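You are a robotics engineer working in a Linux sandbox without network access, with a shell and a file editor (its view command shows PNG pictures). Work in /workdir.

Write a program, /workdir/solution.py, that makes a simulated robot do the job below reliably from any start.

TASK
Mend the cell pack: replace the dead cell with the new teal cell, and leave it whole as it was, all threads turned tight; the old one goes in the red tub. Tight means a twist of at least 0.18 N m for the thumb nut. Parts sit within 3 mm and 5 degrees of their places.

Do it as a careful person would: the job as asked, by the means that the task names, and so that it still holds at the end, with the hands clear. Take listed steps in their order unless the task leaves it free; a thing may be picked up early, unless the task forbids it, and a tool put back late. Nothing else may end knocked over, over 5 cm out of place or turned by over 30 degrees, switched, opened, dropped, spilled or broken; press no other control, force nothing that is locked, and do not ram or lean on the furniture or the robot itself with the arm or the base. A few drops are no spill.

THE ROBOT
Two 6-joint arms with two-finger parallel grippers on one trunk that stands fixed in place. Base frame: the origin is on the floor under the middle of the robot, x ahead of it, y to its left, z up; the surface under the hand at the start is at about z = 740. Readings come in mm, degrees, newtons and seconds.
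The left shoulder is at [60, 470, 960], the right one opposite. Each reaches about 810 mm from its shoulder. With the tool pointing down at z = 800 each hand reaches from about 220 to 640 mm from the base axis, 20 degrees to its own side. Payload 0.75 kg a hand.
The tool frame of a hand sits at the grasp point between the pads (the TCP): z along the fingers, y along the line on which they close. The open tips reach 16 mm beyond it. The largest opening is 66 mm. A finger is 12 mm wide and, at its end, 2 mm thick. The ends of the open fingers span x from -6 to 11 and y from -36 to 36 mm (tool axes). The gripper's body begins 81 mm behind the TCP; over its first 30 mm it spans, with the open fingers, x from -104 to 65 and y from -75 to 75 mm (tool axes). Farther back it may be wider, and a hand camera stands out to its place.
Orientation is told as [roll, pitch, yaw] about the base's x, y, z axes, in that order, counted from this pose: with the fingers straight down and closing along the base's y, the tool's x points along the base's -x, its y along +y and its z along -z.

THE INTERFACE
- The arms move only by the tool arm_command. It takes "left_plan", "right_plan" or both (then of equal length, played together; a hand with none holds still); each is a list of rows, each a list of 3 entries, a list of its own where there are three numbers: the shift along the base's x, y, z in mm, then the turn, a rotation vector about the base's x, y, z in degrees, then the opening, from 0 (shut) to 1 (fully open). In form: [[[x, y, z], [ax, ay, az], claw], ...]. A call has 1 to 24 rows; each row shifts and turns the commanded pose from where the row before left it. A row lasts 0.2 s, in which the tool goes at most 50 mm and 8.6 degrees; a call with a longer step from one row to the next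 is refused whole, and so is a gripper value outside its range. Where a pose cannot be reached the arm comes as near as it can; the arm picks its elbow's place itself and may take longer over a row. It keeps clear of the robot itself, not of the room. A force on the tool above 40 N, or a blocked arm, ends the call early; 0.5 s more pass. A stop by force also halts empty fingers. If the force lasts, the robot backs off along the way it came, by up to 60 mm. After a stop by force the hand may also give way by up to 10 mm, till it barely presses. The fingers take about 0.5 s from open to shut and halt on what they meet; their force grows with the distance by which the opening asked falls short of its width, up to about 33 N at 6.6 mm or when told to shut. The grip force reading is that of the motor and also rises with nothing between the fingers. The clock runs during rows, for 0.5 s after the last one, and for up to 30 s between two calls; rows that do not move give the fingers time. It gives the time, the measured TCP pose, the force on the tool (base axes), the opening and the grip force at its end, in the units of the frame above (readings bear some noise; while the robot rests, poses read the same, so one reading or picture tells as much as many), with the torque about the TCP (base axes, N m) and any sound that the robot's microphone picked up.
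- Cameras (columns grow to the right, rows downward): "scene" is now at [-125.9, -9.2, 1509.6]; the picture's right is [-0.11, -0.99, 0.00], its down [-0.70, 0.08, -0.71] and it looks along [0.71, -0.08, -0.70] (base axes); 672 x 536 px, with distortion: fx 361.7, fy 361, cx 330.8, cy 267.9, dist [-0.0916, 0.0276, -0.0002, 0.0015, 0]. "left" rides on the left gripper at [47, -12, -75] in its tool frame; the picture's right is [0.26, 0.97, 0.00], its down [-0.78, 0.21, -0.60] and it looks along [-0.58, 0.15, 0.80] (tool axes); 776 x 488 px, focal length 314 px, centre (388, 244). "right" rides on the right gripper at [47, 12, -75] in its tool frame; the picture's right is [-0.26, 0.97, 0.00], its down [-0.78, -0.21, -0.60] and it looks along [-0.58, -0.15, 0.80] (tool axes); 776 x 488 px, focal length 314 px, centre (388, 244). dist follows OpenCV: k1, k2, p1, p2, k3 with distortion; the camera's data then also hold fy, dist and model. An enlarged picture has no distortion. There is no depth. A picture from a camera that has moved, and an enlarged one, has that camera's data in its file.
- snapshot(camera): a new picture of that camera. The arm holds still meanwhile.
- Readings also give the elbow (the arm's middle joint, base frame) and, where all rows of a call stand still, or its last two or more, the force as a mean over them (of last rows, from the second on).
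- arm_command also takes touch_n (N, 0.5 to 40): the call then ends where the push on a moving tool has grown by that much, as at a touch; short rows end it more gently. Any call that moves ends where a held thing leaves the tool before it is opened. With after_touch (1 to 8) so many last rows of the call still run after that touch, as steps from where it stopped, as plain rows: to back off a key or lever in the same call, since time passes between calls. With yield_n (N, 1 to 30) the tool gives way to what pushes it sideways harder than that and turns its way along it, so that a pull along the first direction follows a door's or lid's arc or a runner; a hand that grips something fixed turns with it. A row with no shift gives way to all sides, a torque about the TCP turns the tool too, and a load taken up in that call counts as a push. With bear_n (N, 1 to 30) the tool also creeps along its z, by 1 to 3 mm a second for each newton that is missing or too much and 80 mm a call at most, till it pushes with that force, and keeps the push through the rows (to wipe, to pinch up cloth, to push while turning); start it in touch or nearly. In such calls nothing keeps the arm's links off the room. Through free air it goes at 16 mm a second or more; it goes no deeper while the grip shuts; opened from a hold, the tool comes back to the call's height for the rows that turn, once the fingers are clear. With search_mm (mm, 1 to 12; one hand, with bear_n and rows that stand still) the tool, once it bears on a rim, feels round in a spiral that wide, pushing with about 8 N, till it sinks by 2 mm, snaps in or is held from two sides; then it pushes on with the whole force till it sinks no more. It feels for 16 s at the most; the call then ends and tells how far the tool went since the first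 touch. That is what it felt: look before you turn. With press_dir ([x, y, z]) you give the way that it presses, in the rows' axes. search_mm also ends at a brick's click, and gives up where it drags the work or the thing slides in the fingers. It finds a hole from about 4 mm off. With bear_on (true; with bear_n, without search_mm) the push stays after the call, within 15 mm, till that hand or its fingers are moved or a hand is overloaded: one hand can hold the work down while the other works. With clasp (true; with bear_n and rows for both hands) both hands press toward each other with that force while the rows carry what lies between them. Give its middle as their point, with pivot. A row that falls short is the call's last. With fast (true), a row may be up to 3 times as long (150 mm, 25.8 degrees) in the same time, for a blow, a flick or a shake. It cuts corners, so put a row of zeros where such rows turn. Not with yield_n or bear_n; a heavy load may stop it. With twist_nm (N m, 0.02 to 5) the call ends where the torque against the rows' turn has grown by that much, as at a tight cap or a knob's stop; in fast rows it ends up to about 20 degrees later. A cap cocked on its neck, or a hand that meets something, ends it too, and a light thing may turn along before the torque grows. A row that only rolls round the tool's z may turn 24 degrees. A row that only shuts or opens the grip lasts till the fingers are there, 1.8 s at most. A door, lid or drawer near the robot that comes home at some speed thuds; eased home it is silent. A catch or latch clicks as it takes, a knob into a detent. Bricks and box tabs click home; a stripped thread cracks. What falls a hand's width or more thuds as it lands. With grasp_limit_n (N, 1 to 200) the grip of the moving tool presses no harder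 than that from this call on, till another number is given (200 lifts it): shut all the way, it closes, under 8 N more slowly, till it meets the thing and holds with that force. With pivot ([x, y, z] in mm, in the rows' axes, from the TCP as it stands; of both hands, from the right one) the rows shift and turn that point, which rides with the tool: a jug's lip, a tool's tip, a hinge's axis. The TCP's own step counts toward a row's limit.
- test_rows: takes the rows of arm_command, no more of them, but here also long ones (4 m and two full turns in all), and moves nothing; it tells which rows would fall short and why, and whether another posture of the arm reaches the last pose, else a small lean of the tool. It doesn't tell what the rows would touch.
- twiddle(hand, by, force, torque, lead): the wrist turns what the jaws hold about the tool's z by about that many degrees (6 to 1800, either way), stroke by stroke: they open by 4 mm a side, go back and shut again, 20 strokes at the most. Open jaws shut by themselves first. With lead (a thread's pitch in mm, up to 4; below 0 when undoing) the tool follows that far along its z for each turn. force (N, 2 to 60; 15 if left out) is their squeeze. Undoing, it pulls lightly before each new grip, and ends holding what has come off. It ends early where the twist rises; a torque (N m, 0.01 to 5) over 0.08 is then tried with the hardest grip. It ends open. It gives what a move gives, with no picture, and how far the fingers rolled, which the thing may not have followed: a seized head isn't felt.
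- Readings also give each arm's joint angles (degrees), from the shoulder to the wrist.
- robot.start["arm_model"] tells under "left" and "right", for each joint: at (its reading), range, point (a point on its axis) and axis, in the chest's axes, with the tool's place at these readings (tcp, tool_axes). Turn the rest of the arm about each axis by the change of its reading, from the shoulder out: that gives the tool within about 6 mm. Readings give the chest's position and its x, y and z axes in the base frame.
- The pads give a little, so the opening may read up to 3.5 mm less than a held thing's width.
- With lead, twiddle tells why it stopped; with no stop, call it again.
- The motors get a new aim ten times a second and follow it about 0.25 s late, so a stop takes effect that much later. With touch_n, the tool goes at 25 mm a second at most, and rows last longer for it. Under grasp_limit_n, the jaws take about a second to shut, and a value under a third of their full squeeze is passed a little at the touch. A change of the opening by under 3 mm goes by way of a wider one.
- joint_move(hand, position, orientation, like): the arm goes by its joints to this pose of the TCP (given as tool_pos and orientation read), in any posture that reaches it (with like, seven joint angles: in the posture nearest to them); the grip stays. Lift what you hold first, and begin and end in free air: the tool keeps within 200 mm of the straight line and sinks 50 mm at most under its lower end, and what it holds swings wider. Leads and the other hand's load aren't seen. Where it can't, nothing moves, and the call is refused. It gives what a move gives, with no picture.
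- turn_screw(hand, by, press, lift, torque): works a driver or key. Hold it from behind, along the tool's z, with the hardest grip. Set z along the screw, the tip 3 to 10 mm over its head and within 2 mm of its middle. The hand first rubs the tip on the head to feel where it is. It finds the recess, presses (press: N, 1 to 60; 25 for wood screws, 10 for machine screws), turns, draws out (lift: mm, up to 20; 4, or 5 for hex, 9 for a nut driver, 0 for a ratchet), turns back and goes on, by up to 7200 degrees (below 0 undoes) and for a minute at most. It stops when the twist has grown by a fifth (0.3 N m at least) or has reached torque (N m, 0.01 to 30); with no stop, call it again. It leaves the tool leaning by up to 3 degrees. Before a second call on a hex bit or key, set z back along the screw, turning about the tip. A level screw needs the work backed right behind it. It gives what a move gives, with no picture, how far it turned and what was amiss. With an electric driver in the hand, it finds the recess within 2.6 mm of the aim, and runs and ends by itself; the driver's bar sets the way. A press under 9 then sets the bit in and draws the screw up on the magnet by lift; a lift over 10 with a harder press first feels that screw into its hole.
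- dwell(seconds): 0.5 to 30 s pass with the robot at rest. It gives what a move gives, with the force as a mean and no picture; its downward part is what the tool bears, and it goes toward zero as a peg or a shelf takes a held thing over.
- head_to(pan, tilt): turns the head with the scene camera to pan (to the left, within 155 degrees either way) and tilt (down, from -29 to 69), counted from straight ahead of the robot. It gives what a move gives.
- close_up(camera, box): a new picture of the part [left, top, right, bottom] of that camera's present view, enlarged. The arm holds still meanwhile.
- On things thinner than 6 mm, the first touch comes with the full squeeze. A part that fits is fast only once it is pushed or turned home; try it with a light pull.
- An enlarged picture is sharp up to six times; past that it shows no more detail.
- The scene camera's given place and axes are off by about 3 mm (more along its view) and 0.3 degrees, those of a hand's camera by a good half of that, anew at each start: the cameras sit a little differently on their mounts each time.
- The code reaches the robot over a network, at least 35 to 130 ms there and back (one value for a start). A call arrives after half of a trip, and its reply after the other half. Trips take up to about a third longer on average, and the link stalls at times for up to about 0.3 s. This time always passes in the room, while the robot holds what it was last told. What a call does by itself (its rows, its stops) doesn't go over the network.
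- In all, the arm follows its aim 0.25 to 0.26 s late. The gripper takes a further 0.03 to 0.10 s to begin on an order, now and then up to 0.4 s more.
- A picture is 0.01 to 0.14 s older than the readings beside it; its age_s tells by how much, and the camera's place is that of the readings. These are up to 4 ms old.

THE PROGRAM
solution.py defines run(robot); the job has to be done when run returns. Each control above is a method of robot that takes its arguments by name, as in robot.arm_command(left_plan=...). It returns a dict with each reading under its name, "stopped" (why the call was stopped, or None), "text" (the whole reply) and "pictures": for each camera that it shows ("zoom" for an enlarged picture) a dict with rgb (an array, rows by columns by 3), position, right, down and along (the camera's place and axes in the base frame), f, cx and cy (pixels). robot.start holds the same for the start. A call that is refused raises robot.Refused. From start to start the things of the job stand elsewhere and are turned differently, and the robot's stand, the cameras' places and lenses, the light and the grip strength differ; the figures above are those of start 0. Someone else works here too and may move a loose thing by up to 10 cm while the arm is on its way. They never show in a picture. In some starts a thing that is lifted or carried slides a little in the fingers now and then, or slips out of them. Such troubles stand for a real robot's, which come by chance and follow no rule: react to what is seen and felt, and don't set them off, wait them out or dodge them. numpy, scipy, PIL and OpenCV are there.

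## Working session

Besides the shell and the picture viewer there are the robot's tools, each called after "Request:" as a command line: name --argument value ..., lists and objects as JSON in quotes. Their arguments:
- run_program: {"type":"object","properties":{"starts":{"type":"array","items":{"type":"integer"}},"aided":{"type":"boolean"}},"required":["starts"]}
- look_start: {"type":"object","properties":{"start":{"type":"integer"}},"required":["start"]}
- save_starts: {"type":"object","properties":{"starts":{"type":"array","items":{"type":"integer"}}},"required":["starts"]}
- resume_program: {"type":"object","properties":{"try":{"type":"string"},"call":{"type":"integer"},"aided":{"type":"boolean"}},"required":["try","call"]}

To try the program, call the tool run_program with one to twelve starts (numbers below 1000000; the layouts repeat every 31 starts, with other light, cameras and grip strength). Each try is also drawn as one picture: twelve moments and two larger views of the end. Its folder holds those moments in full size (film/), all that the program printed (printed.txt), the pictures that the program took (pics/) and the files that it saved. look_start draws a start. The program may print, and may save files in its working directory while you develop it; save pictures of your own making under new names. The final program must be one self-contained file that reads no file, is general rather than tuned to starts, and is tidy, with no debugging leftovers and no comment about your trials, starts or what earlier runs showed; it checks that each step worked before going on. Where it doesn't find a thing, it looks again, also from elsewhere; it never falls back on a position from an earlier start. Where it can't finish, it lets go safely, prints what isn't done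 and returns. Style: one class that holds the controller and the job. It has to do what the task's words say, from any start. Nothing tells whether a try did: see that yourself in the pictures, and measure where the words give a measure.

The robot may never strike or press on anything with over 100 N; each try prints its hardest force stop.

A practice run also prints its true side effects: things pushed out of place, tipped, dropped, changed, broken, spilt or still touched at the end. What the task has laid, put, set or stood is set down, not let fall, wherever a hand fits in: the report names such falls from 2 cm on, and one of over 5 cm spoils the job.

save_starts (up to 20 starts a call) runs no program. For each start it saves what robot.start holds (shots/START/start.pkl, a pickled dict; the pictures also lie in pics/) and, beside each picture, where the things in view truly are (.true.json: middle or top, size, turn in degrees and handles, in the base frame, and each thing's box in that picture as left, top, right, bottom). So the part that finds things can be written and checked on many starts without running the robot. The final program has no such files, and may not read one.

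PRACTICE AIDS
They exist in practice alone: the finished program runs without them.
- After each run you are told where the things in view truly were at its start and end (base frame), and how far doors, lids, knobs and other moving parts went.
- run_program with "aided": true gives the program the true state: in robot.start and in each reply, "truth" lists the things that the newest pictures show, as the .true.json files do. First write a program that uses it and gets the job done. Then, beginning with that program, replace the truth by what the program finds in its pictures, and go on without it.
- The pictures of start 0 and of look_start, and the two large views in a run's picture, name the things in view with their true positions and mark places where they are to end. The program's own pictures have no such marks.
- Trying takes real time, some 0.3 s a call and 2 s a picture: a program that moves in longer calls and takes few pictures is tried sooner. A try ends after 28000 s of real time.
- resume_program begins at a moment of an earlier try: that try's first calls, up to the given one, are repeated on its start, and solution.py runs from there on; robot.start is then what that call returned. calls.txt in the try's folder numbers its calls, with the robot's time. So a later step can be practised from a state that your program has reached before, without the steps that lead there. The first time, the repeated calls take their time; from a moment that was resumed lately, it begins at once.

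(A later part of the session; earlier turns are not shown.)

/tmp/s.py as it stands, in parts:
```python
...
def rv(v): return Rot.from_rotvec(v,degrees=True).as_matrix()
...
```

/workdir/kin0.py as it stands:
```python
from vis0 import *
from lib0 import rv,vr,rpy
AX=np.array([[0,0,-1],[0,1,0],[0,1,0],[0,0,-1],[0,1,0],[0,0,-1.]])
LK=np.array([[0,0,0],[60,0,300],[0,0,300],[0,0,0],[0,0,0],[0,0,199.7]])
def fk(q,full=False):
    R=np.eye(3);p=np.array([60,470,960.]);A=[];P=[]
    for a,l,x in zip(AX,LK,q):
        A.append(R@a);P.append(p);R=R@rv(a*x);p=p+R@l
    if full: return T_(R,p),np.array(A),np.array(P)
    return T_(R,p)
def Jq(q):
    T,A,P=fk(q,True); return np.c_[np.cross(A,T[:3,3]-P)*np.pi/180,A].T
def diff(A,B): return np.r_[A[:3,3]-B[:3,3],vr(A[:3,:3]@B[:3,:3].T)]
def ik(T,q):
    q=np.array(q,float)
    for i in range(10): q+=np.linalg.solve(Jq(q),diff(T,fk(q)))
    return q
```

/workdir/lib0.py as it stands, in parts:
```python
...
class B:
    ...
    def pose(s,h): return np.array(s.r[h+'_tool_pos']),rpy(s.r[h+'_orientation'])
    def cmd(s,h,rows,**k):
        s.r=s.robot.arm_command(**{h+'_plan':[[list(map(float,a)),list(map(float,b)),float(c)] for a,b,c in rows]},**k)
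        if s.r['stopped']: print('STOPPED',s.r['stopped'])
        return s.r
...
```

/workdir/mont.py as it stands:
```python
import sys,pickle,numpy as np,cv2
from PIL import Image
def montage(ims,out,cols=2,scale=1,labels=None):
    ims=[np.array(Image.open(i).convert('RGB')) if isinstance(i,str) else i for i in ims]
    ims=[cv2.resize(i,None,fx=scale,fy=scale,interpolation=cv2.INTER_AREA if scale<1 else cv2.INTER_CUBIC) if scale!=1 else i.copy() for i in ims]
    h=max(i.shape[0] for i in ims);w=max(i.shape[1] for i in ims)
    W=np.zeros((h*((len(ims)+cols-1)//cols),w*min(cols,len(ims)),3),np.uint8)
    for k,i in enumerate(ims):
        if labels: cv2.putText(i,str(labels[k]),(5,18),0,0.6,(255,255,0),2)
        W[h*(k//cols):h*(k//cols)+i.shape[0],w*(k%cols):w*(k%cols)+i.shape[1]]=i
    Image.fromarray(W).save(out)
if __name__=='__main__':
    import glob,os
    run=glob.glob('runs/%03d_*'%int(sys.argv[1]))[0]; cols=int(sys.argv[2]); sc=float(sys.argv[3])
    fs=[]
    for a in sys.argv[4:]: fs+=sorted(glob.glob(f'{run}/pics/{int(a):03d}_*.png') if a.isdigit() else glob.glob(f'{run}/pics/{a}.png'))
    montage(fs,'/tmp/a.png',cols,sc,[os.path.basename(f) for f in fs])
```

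```bash
cd /workdir && cat > lib1.py <<'E'
def T_(R=None,p=(0,0,0)):
    T=np.eye(4); T[:3,3]=p
    if R is not None: T[:3,:3]=R
    return T
E
sed 1,2d kin0.py >> lib1.py
cat > exp.py <<'E'
def run(robot):
    b=B(robot); h='left'
    def Tr(): p,R=b.pose(h); return T_(R,p)
    def qj(): return np.array(b.r['left_joint angles'])[[0,1,3,4,5,6]]
    st={'T':Tr()}; rec=[]
    def send(qs,tag):
        rows=[]
        for q in qs:
            T=fk(q); d=diff(T,st['T']); rows.append((d[:3],d[3:],1)); st['T']=T
        b.cmd(h,rows); F=np.r_[np.array(b.r['left_contact_force'])*.18/np.pi,b.r['left_moment']]
        rec.append((tag,np.array(qs[-1]),qj(),Tr(),Jq(qj()).T@F))
    q0=ik(Tr(),qj()); g=np.array([30,27,80,0,73,20.])
    send(np.linspace(q0,g,13)[1:],'go')
    q=g.copy()
    for d in [.15]*20+[-.15]*40+[.15]*40:
        q=q+d; send([q],'step')
    rng=np.random.default_rng(0)
    for i in range(12):
        g2=g+rng.normal(size=6)*4
        send(np.linspace(q,g2,6)[1:],'move'); q=g2
        send([q]*5,'wait')
        send([q+(-1)**k*np.array([1.6,1.6,2.2,1,1,1])*(1-k/23) for k in range(24)],'dither')
    pickle.dump(rec,open('rec.pkl','wb'))
E
cat lib0.py lib1.py exp.py > solution.py
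cat > plot.py <<'E'
import numpy as np,cv2
from mont import montage
def plot(series,title='',w=620,h=320):
    im=np.full((h,w,3),255,np.uint8); cols=[(200,0,0),(0,120,0),(0,0,220),(150,0,150),(0,150,150),(0,0,0)]
    series=[(np.arange(len(s)),s) if not isinstance(s,tuple) else s for s in series]
    X=np.concatenate([s[0] for s in series]);Y=np.concatenate([s[1] for s in series]);x0,x1,y0,y1=X.min(),X.max()+1e-9,Y.min(),Y.max()+1e-9
    f=lambda x,y:(int(50+(x-x0)/(x1-x0)*(w-60)),int(h-20-(y-y0)/(y1-y0)*(h-40)))
    for y in np.linspace(y0,y1,7): cv2.line(im,f(x0,y),f(x1,y),(225,225,225));cv2.putText(im,'%.2f'%y,(0,f(x0,y)[1]),0,.4,(0,0,0))
    for x in np.linspace(x0,x1,6): cv2.putText(im,'%.1f'%x,(f(x,y0)[0]-25,h-3),0,.4,(0,0,0))
    for s,c in zip(series,cols):
        P=[f(*p) for p in zip(*s[:2])]
        if len(s)<3: cv2.polylines(im,[np.array(P)],False,c)
        for p in P: cv2.circle(im,p,2,c,-1)
    cv2.putText(im,title,(60,14),0,.5,(0,0,0)); return im
E
```

```text
(no output)
```

Request:
run_program --starts '[5,12]' --aided true

```text
start 5: the program crashed; ended at 88 s after 104 calls; force stops 0; side effects: none; picture: runs/007_start5/film.png
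truly, at the start (base frame, mm): cell pack base middle [475.0, 215.0, 794.0], turned -106.0 degrees; teal cell middle [494.0, 278.0, 785.0], turned -106.0 degrees; teal cell middle [486.0, 253.0, 785.0], turned -106.0 degrees; teal cell middle [479.0, 228.0, 785.0], turned -106.0 degrees; teal cell middle [639.0, 115.0, 772.0], turned 174.0 degrees; teal cell middle [464.0, 178.0, 785.0], turned -106.0 degrees; teal cell middle [457.0, 153.0, 785.0], turned -106.0 degrees; cell spacer middle [475.0, 215.0, 805.0], turned -106.0 degrees; charge board middle [475.0, 216.0, 823.0], turned -106.0 degrees; pack cover middle [475.0, 215.0, 832.0], turned -106.0 degrees; thumb nut middle [502.0, 308.0, 844.0], turned -106.0 degrees; thumb nut middle [449.0, 123.0, 844.0], turned -106.0 degrees; dead cell middle [472.0, 203.0, 785.0], turned -106.0 degrees; red tub top [432.0, -28.0, 744.0], turned -90.0 degrees; reject tub middle [432.0, -28.0, 757.0], turned -90.0 degrees; cell holder middle [587.0, -28.0, 750.0], turned -90.0 degrees
truly, at the end (base frame, mm): cell pack base middle [475.0, 215.0, 794.0], turned -106.0 degrees; teal cell middle [494.0, 278.0, 785.0], turned -106.0 degrees; teal cell middle [486.0, 253.0, 785.0], turned -106.0 degrees; teal cell middle [479.0, 228.0, 785.0], turned -106.0 degrees; teal cell middle [639.0, 115.0, 772.0], turned 174.0 degrees; teal cell middle [464.0, 178.0, 785.0], turned -106.0 degrees; teal cell middle [457.0, 153.0, 785.0], turned -106.0 degrees; cell spacer middle [475.0, 215.0, 805.0], turned -106.0 degrees; charge board middle [475.0, 216.0, 823.0], turned -106.0 degrees; pack cover middle [475.0, 215.0, 832.0], turned -106.0 degrees; thumb nut middle [502.0, 308.0, 844.0], turned -106.0 degrees; thumb nut middle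 [449.0, 123.0, 844.0], turned -106.0 degrees; dead cell middle [472.0, 203.0, 785.0], turned -106.0 degrees; red tub top [432.0, -28.0, 744.0], turned -90.0 degrees; reject tub middle [432.0, -28.0, 757.0], turned -90.0 degrees; cell holder middle [587.0, -28.0, 750.0], turned -90.0 degrees
Traceback (most recent call last):
  File "solution.py", line 84, in run
    send([q+(-1)**k*np.array([1.6,1.6,2.2,1,1,1])*(1-k/23) for k in range(24)],'dither')
    ~~~~^^^^^^^^^^^^^^^^^^^^^^^^^^^^^^^^^^^^^^^^^^^^^^^^^^^^^^^^^^^^^^^^^^^^^^^^^^^^^^^^
  File "solution.py", line 72, in send
    b.cmd(h,rows); F=np.r_[np.array(b.r['left_contact_force'])*.18/np.pi,b.r['left_moment']]
    ~~~~~^^^^^^^^
  File "solution.py", line 13, in cmd
    s.r=s.robot.arm_command(**{h+'_plan':[[list(map(float,a)),list(map(float,b)),float(c)] for a,b,c in rows]},**k)
        ~~~~~~~~~~~~~~~~~~~^^^^^^^^^^^^^^^^^^^^^^^^^^^^^^^^^^^^^^^^^^^^^^^^^^^^^^^^^^^^^^^^^^^^^^^^^^^^^^^^^^^^^^^^
Refused: row 2 steps farther than a row can; nothing moved

start 12: the program crashed; ended at 85 s after 104 calls; force stops 0; side effects: none; picture: runs/007_start12/film.png
truly, at the start (base frame, mm): cell pack base middle [465.0, 239.0, 794.0], turned -99.0 degrees; teal cell middle [475.0, 303.0, 785.0], turned -99.0 degrees; teal cell middle [471.0, 278.0, 785.0], turned -99.0 degrees; teal cell middle [467.0, 252.0, 785.0], turned -99.0 degrees; teal cell middle [575.0, 134.0, 772.0], turned 104.0 degrees; teal cell middle [458.0, 201.0, 785.0], turned -99.0 degrees; teal cell middle [454.0, 175.0, 785.0], turned -99.0 degrees; cell spacer middle [465.0, 239.0, 805.0], turned -99.0 degrees; charge board middle [464.0, 239.0, 823.0], turned -99.0 degrees; pack cover middle [465.0, 239.0, 832.0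], turned -99.0 degrees; thumb nut middle [480.0, 334.0, 844.0], turned -99.0 degrees; thumb nut middle [449.0, 144.0, 844.0], turned -99.0 degrees; dead cell middle [463.0, 226.0, 785.0], turned -99.0 degrees; red tub top [432.0, -78.0, 744.0], turned -90.0 degrees; reject tub middle [432.0, -78.0, 757.0], turned -90.0 degrees; cell holder middle [587.0, -78.0, 750.0], turned -90.0 degrees
truly, at the end (base frame, mm): cell pack base middle [465.0, 239.0, 794.0], turned -99.0 degrees; teal cell middle [475.0, 303.0, 785.0], turned -99.0 degrees; teal cell middle [471.0, 278.0, 785.0], turned -99.0 degrees; teal cell middle [467.0, 252.0, 785.0], turned -99.0 degrees; teal cell middle [575.0, 134.0, 772.0], turned 104.0 degrees; teal cell middle [458.0, 201.0, 785.0], turned -99.0 degrees; teal cell middle [454.0, 175.0, 785.0], turned -99.0 degrees; cell spacer middle [465.0, 239.0, 805.0], turned -99.0 degrees; charge board middle [464.0, 239.0, 823.0], turned -99.0 degrees; pack cover middle [465.0, 239.0, 832.0], turned -99.0 degrees; thumb nut middle [480.0, 334.0, 844.0], turned -99.0 degrees; thumb nut middle [449.0, 144.0, 844.0], turned -99.0 degrees; dead cell middle [463.0, 226.0, 785.0], turned -99.0 degrees; red tub top [432.0, -78.0, 744.0], turned -90.0 degrees; reject tub middle [432.0, -78.0, 757.0], turned -90.0 degrees; cell holder middle [587.0, -78.0, 750.0], turned -90.0 degrees
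Traceback (most recent call last):
  File "solution.py", line 84, in run
    send([q+(-1)**k*np.array([1.6,1.6,2.2,1,1,1])*(1-k/23) for k in range(24)],'dither')
    ~~~~^^^^^^^^^^^^^^^^^^^^^^^^^^^^^^^^^^^^^^^^^^^^^^^^^^^^^^^^^^^^^^^^^^^^^^^^^^^^^^^^
  File "solution.py", line 72, in send
    b.cmd(h,rows); F=np.r_[np.array(b.r['left_contact_force'])*.18/np.pi,b.r['left_moment']]
    ~~~~~^^^^^^^^
  File "solution.py", line 13, in cmd
    s.r=s.robot.arm_command(**{h+'_plan':[[list(map(float,a)),list(map(float,b)),float(c)] for a,b,c in rows]},**k)
        ~~~~~~~~~~~~~~~~~~~^^^^^^^^^^^^^^^^^^^^^^^^^^^^^^^^^^^^^^^^^^^^^^^^^^^^^^^^^^^^^^^^^^^^^^^^^^^^^^^^^^^^^^^^
Refused: row 2 steps farther than a row can; nothing moved
```

```bash
cd /workdir && cat > t5.py <<'E'
from kin0 import *
from plot import *
import pickle,glob
def fine(T,q):
    J=Jq(q); w=1/np.array([.05]*3+[.04]*3)[:,None]
    A=np.r_[J*w,np.eye(6)/.04]; return q+np.linalg.lstsq(A,np.r_[diff(T,fk(q))*w[:,0],np.zeros(6)],rcond=None)[0]
R=[pickle.load(open(r+'/rec.pkl','rb')) for r in sorted(glob.glob('runs/*'))[-2:]]
ims=[]
for j in range(6):
    ss=[]
    for rec in R:
        s=[r for r in rec if r[0]=='step']; q=np.array([fine(r[3],r[2])[j] for r in s]); c=np.array([r[1][j] for r in s])
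        ss.append((c,q))
    ims.append(plot(ss,f'J{j+1} q vs cmd'))
montage(ims,'/tmp/a.png',3)
for rec in R:
    e=np.array([r[1]-fine(r[3],r[2]) for r in rec]); tau=np.array([r[4] for r in rec])
    for j in range(6): p=np.polyfit(e[:,j],tau[:,j],1); print(j,p*[57.3,1],np.std(np.polyval(p,e[:,j])-tau[:,j]))
    for i in range(101,len(rec),3): print(e[i],e[i+1],e[i+2])
E
python3 t5.py
```

```text
Traceback (most recent call last):
  File "/workdir/t5.py", line 7, in <module>
    R=[pickle.load(open(r+'/rec.pkl','rb')) for r in sorted(glob.glob('runs/*'))[-2:]]
                   ~~~~^^^^^^^^^^^^^^^^^^^
FileNotFoundError: [Errno 2] No such file or directory: 'runs/007_start12/rec.pkl'
```

View /tmp/a.png

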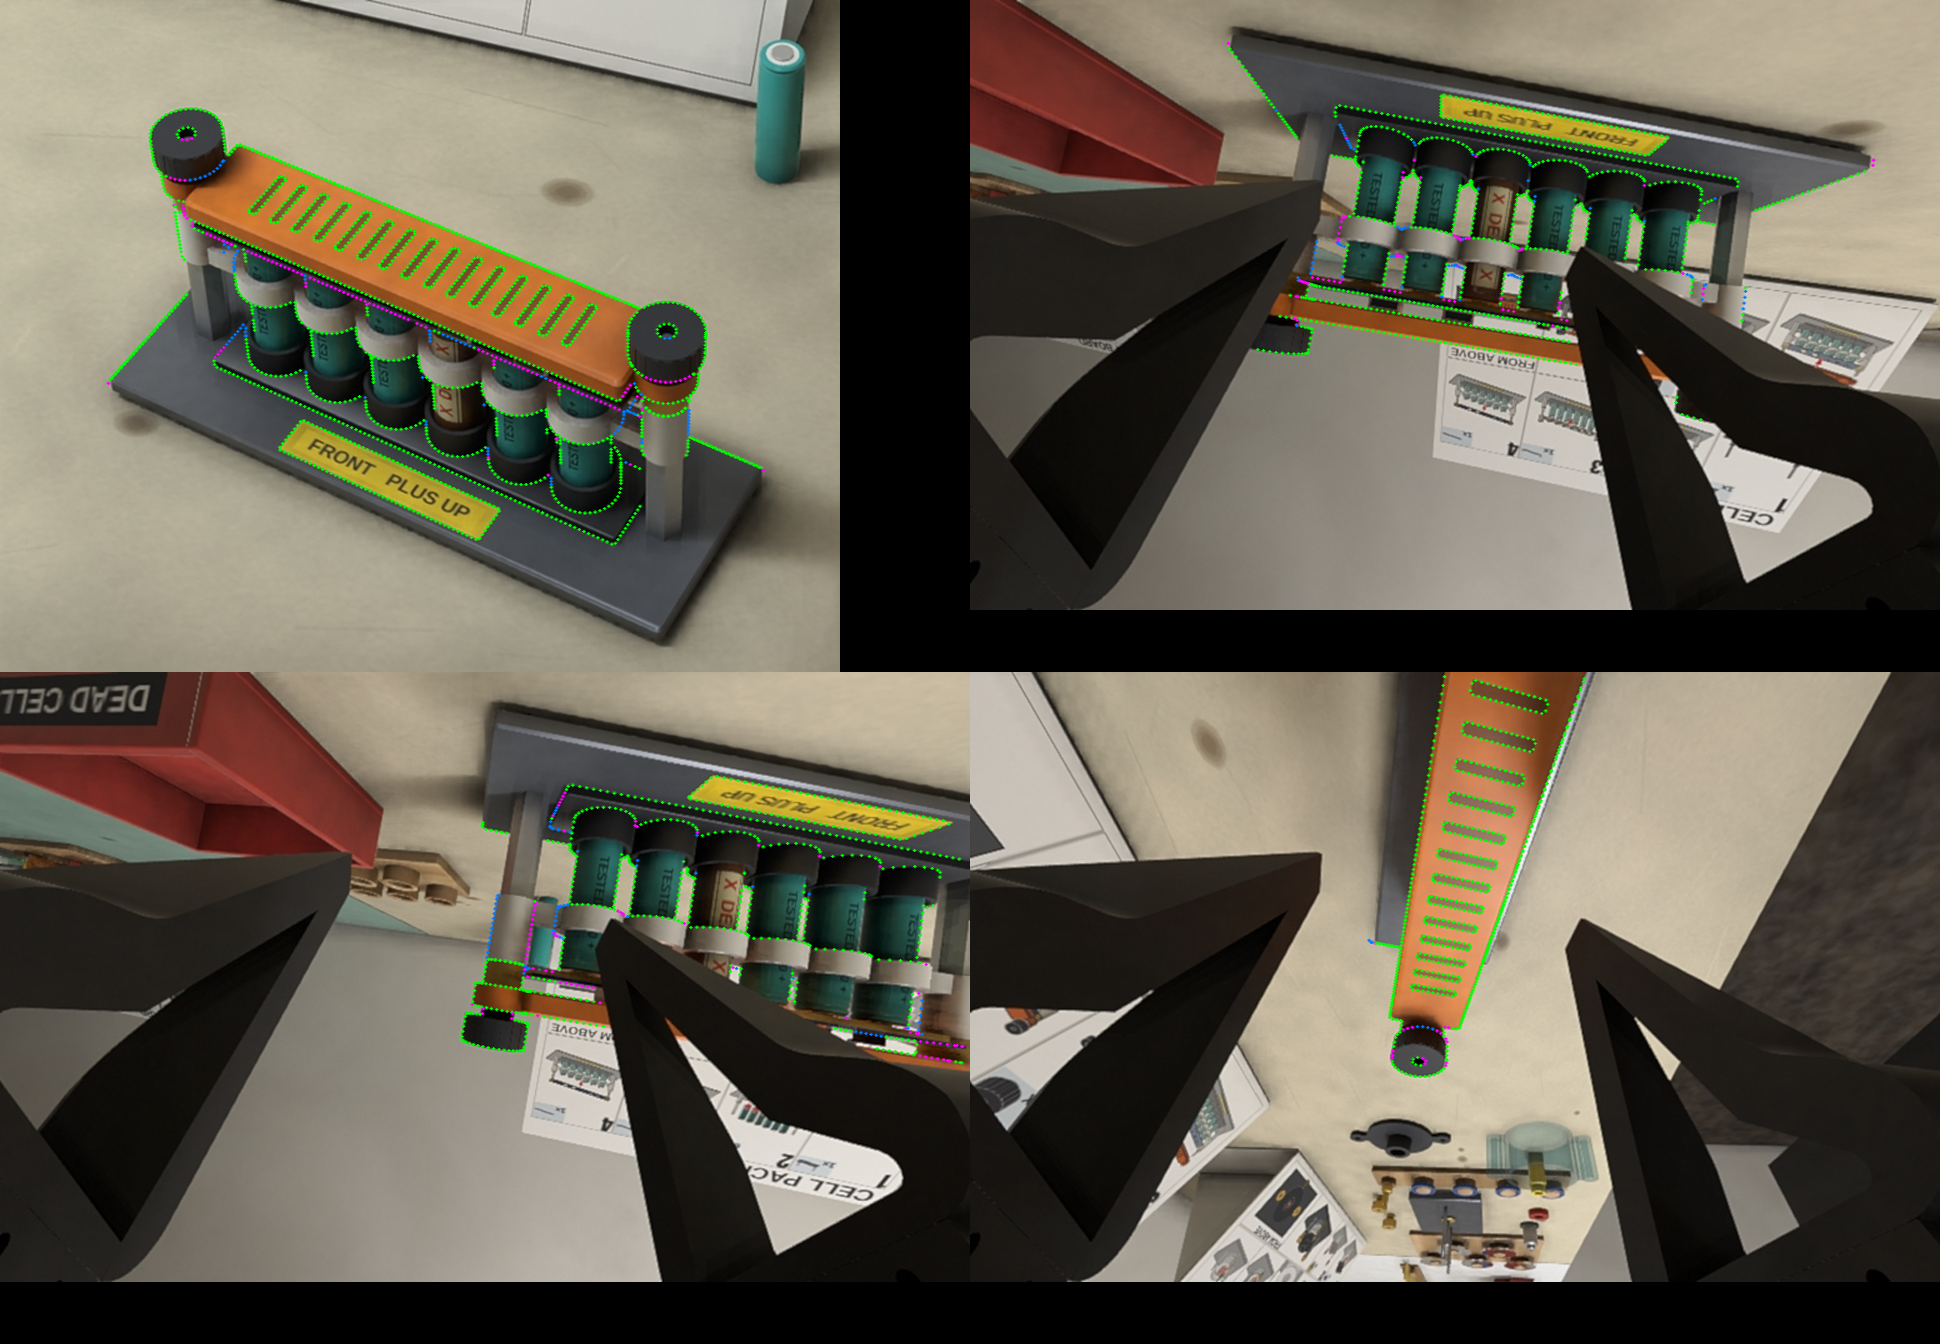

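```bash
cd /workdir && sed -i 's/\[1.6,1.6,2.2,1,1,1\]/[1.,1.6,-2.2,1,1,1]/' exp.py && cat lib0.py lib1.py exp.py > solution.py
```

```text
(no output)
```

Request:
run_program --starts '[5,12]' --aided true

```text
start 5: the program ran to its end; ended at 188 s after 137 calls; force stops 0; side effects: none; picture: runs/008_start5/film.png
truly, at the start (base frame, mm): cell pack base middle [475.0, 215.0, 794.0], turned -106.0 degrees; teal cell middle [494.0, 278.0, 785.0], turned -106.0 degrees; teal cell middle [486.0, 253.0, 785.0], turned -106.0 degrees; teal cell middle [479.0, 228.0, 785.0], turned -106.0 degrees; teal cell middle [639.0, 115.0, 772.0], turned 174.0 degrees; teal cell middle [464.0, 178.0, 785.0], turned -106.0 degrees; teal cell middle [457.0, 153.0, 785.0], turned -106.0 degrees; cell spacer middle [475.0, 215.0, 805.0], turned -106.0 degrees; charge board middle [475.0, 216.0, 823.0], turned -106.0 degrees; pack cover middle [475.0, 215.0, 832.0], turned -106.0 degrees; thumb nut middle [502.0, 308.0, 844.0], turned -106.0 degrees; thumb nut middle [449.0, 123.0, 844.0], turned -106.0 degrees; dead cell middle [472.0, 203.0, 785.0], turned -106.0 degrees; red tub top [432.0, -28.0, 744.0], turned -90.0 degrees; reject tub middle [432.0, -28.0, 757.0], turned -90.0 degrees; cell holder middle [587.0, -28.0, 750.0], turned -90.0 degrees
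truly, at the end (base frame, mm): cell pack base middle [475.0, 215.0, 794.0], turned -106.0 degrees; teal cell middle [493.0, 278.0, 785.0], turned -106.0 degrees; teal cell middle [486.0, 253.0, 785.0], turned -106.0 degrees; teal cell middle [479.0, 228.0, 785.0], turned -106.0 degrees; teal cell middle [639.0, 115.0, 772.0], turned 174.0 degrees; teal cell middle [464.0, 178.0, 785.0], turned -106.0 degrees; teal cell middle [457.0, 153.0, 785.0], turned -106.0 degrees; cell spacer middle [475.0, 215.0, 805.0], turned -106.0 degrees; charge board middle [475.0, 216.0, 823.0], turned -106.0 degrees; pack cover middle [475.0, 215.0, 832.0], turned -106.0 degrees; thumb nut middle [502.0, 308.0, 844.0], turned -106.0 degrees; thumb nut middle [448.0, 123.0, 844.0], turned -106.0 degrees; dead cell middle [472.0, 203.0, 785.0], turned -106.0 degrees; red tub top [432.0, -28.0, 744.0], turned -90.0 degrees; reject tub middle [432.0, -28.0, 757.0], turned -90.0 degrees; cell holder middle [587.0, -28.0, 750.0], turned -90.0 degrees

start 12: the program ran to its end; ended at 184 s after 137 calls; force stops 0; side effects: none; picture: runs/008_start12/film.png
truly, at the start (base frame, mm): cell pack base middle [465.0, 239.0, 794.0], turned -99.0 degrees; teal cell middle [475.0, 303.0, 785.0], turned -99.0 degrees; teal cell middle [471.0, 278.0, 785.0], turned -99.0 degrees; teal cell middle [467.0, 252.0, 785.0], turned -99.0 degrees; teal cell middle [575.0, 134.0, 772.0], turned 104.0 degrees; teal cell middle [458.0, 201.0, 785.0], turned -99.0 degrees; teal cell middle [454.0, 175.0, 785.0], turned -99.0 degrees; cell spacer middle [465.0, 239.0, 805.0], turned -99.0 degrees; charge board middle [464.0, 239.0, 823.0], turned -99.0 degrees; pack cover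 middle [465.0, 239.0, 832.0], turned -99.0 degrees; thumb nut middle [480.0, 334.0, 844.0], turned -99.0 degrees; thumb nut middle [449.0, 144.0, 844.0], turned -99.0 degrees; dead cell middle [463.0, 226.0, 785.0], turned -99.0 degrees; red tub top [432.0, -78.0, 744.0], turned -90.0 degrees; reject tub middle [432.0, -78.0, 757.0], turned -90.0 degrees; cell holder middle [587.0, -78.0, 750.0], turned -90.0 degrees
truly, at the end (base frame, mm): cell pack base middle [465.0, 239.0, 794.0], turned -99.0 degrees; teal cell middle [475.0, 303.0, 785.0], turned -99.0 degrees; teal cell middle [471.0, 278.0, 785.0], turned -99.0 degrees; teal cell middle [467.0, 252.0, 785.0], turned -99.0 degrees; teal cell middle [575.0, 134.0, 772.0], turned 104.0 degrees; teal cell middle [458.0, 201.0, 785.0], turned -99.0 degrees; teal cell middle [454.0, 175.0, 785.0], turned -99.0 degrees; cell spacer middle [465.0, 239.0, 805.0], turned -99.0 degrees; charge board middle [464.0, 239.0, 823.0], turned -99.0 degrees; pack cover middle [465.0, 239.0, 832.0], turned -99.0 degrees; thumb nut middle [480.0, 334.0, 844.0], turned -99.0 degrees; thumb nut middle [449.0, 144.0, 844.0], turned -99.0 degrees; dead cell middle [463.0, 226.0, 785.0], turned -99.0 degrees; red tub top [432.0, -78.0, 744.0], turned -90.0 degrees; reject tub middle [432.0, -78.0, 757.0], turned -90.0 degrees; cell holder middle [587.0, -78.0, 750.0], turned -90.0 degrees
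```

```bash
cd /workdir && python3 t5.py
```

```text
0 [-41.1   -0.05] 0.2721113863032656
1 [-67.03   0.05] 0.9680167793539146
2 [-185.92   -3.36] 1.4980830840849206
3 [-24.32  -0.05] 0.13382772243989574
4 [-4.26 -0.12] 1.1320569417119313
5 [-3.26 -0.  ] 0.034275943569944366
[-0.3  -1.6  -1.1  -0.21 -0.05 -0.19] [-0.3  -1.46 -1.1  -0.11  0.12 -0.21] [-0.03 -0.68 -1.17 -0.02  0.65 -0.19]
[ 0.22  0.56 -1.15 -0.35  0.59 -0.16] [ 0.16  0.55 -1.11 -0.24  0.59 -0.16] [ 0.1  -0.13 -0.96 -0.05  0.5   0.02]
[-0.29 -1.52 -1.72 -0.03  0.93 -0.21] [-0.22 -1.44 -1.67 -0.13  0.91 -0.21] [ 0.07 -0.86 -1.08 -0.23  0.47  0.13]
[ 0.37  0.85 -0.83  0.08  0.75  0.38] [ 0.3   0.8  -0.99  0.04  0.85  0.35] [-0.15 -0.15 -0.84  0.05  0.24 -0.44]
[-0.1  -1.58 -1.43 -0.27  0.73 -0.35] [-0.09 -1.52 -1.37 -0.08  0.71 -0.33] [-0.05 -0.8  -0.88 -0.07  0.49 -0.04]
[-0.12 -1.52 -0.56 -0.04  0.7  -0.  ] [-0.06 -1.4  -0.67 -0.12  0.65 -0.01] [ 0.03 -1.04 -0.81 -0.13  0.52 -0.17]
[-0.1  -0.71 -0.48  0.5   0.27 -0.45] [-0.13 -0.67 -0.64  0.45  0.41 -0.55] [ 0.09 -0.54 -1.25 -0.12  0.55  0.12]
[ 0.08  0.99 -1.55 -0.06  0.97  0.01] [ 0.02  0.84 -1.27  0.11  0.65 -0.09] [ 0.02  0.16 -1.08 -0.05  0.52 -0.09]
[ 0.35  0.91 -0.82 -0.45  0.19 -0.01] [ 0.34  0.86 -0.84 -0.44  0.25 -0.01] [ 0.19  0.12 -1.12 -0.05  0.76  0.19]
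[-0.09 -1.56 -1.02 -0.01  0.4  -0.04] [ 0.01 -1.51 -1.01 -0.1   0.44  0.02] [ 0.12 -0.86 -1.35 -0.1   0.66  0.13]
[ 0.47 -1.67 -0.06 -0.28  0.63  0.55] [ 0.44 -1.49 -0.19 -0.21  0.47  0.53] [ 0.1  -0.84 -1.37 -0.09  0.72  0.24]
[ 0.31  0.95 -2.02 -0.31  0.78  0.11] [ 0.24  0.8  -1.86 -0.2   0.76  0.11] [ 0.21  0.07 -1.28  0.06  0.6   0.11]
0 [-55.48   0.03] 0.2941568501779639
1 [-68.54   0.08] 1.129373270363934
2 [-284.43   -3.98] 1.4945154264230947
3 [-33.68  -0.02] 0.14514015427524984
4 [-66.78   0.43] 1.2590053816850224
5 [-4.65  0.  ] 0.037287184728976644
[-0.18 -1.43 -0.98 -0.21  0.43 -0.18] [-0.17 -1.38 -0.98 -0.19  0.46 -0.18] [-0.07 -0.83 -0.63  0.05  0.2  -0.18]
[ 0.25  0.99 -1.71 -0.27  0.53 -0.06] [ 0.23  0.82 -1.48 -0.25  0.58 -0.03] [-0.02  0.13 -0.99 -0.14  0.48 -0.17]
[-0.19 -1.67 -1.19  0.1   0.4  -0.07] [-0.13 -1.46 -1.17  0.08  0.47 -0.09] [ 0.09 -1.02 -0.82 -0.23  0.43  0.09]
[-0.07  0.71 -0.4   0.36  0.52 -0.3 ] [-0.17  0.63 -0.44  0.36  0.5  -0.4 ] [-0.1  -0.1  -0.89  0.24  0.4  -0.34]
[ 0.07 -1.66 -1.19 -0.12  0.44 -0.33] [-0.   -1.58 -1.14 -0.01  0.44 -0.34] [-0.06 -1.1  -1.04 -0.03  0.65  0.04]
[-0.28 -1.74 -0.07  0.33  0.22  0.11] [-0.19 -1.53 -0.31  0.05  0.35  0.09] [-0.01 -0.98 -0.84 -0.11  0.61 -0.29]
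[ 0.26 -0.63 -0.26  0.2   0.1   0.37] [ 0.23 -0.6  -0.34  0.19  0.15  0.36] [ 0.08 -0.55 -0.6   0.28  0.31 -0.07]
[ 0.42  0.9  -1.36 -0.25  0.79  0.1 ] [ 0.37  0.87 -1.28 -0.19  0.71  0.12] [ 0.12  0.07 -1.06  0.02  0.71  0.19]
[ 0.24  1.01 -0.75 -0.04  0.43 -0.19] [ 0.18  0.95 -0.8   0.05  0.51 -0.19] [ 0.05  0.   -1.02  0.07  0.54  0.01]
[-0.19 -1.53 -0.62  0.39  0.43 -0.07] [-0.15 -1.48 -0.67  0.29  0.43 -0.08] [ 0.2  -0.84 -0.98 -0.09  0.66  0.22]
[ 0.41 -1.35 -0.43 -0.24  0.87  0.36] [ 0.28 -1.15 -0.7  -0.01  0.88  0.31] [ 0.21 -0.69 -0.8   0.01  0.38  0.33]
[ 0.52  1.08 -1.56 -0.42  0.61  0.54] [ 0.45  0.9  -1.37 -0.33  0.57  0.49] [ 0.13  0.08 -1.1  -0.03  0.53  0.19]
```

View /tmp/a.png

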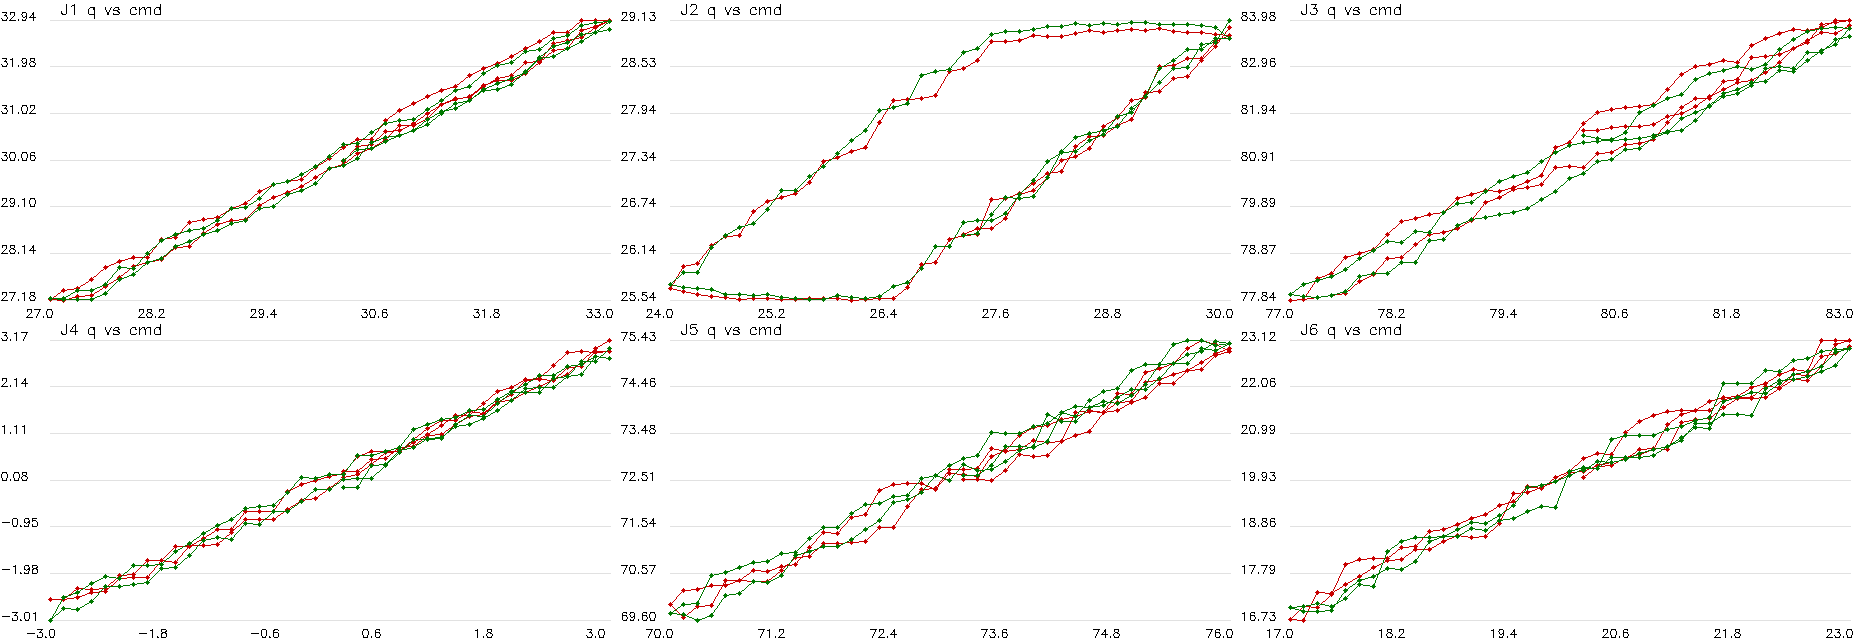

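```bash
cd /workdir && cat >> t5.py <<'E'
ims=[]
rec=R[0]
e=np.array([r[1]-fine(r[3],r[2]) for r in rec]); tau=[];FF=[]
for r in rec:
    F=np.linalg.solve(Jq(r[2]).T,r[4]); F[:3]*=np.pi/.18; T,A,P=fk(r[2],True); FF.append(np.r_[rv([0,0,r[2][0]])@F[:3],rv([0,0,r[2][0]])@F[3:]])
    tau.append(np.r_[(np.cross(A,T[:3,3]-P)@F[:3]/1000)[:3],(A@F[3:])[3:]])
tau=np.array(tau);FF=np.array(FF)
for j in range(6): ims.append(plot([e[:,j],-tau[:,j]],f'J{j+1} e, tau'))
ims.append(plot(list(FF.T[:3]),'F'));ims.append(plot(list(FF.T[3:]),'M'))
montage(ims,'/tmp/a.png',3)
E
python3 t5.py >/dev/null
```

```text
(no output)
```

View /tmp/a.png

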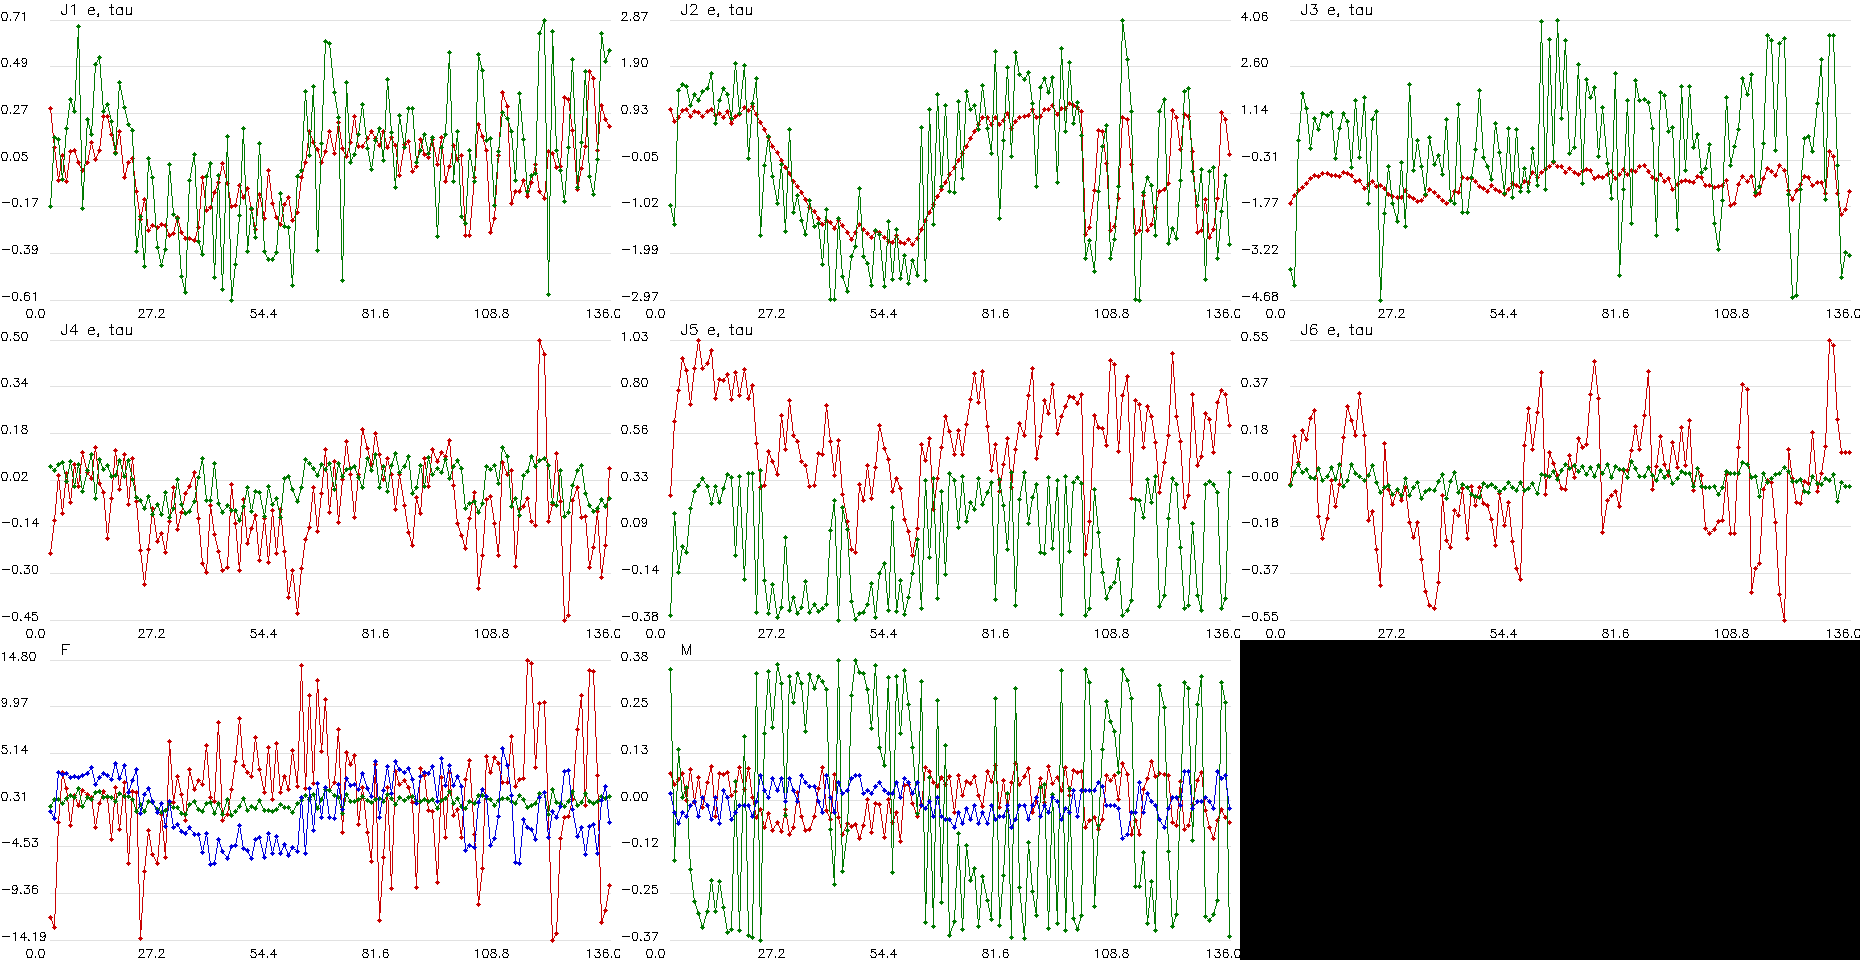

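```bash
cd /workdir && cat > t6.py <<'E'
import pickle,numpy as np,cv2
from mont import montage
ims=[]
for s in range(31):
    c=pickle.load(open(f'shots/{s}/start.pkl','rb'))['pictures']['scene']
    Y,X=np.meshgrid(np.arange(720,-330,-2.7),np.arange(850,150,-2.7))
    d=np.stack([X,Y,0*X+740],-1)-c['position']; z=d@c['along']; x=d@c['right']/z;y=d@c['down']/z; r2=x*x+y*y;k=1+c['dist'][0]*r2+c['dist'][1]*r2*r2
    im=cv2.remap(c['rgb'],(c['cx']+c['f']*x*k).astype('f'),(c['cy']+c['fy']*y*k).astype('f'),cv2.INTER_CUBIC)
    for y0 in (470,-470): cv2.circle(im,(int((720-y0)/2.7),int((850-60)/2.7)),int(570/2.7),(0,0,255))
    ims.append(im)
    if c['model']!='radial': print(s,c['model'],c['dist'])
montage(ims,'/tmp/a.png',5,1,list(range(31)))
E
python3 t6.py
```

```text
(no output)
```

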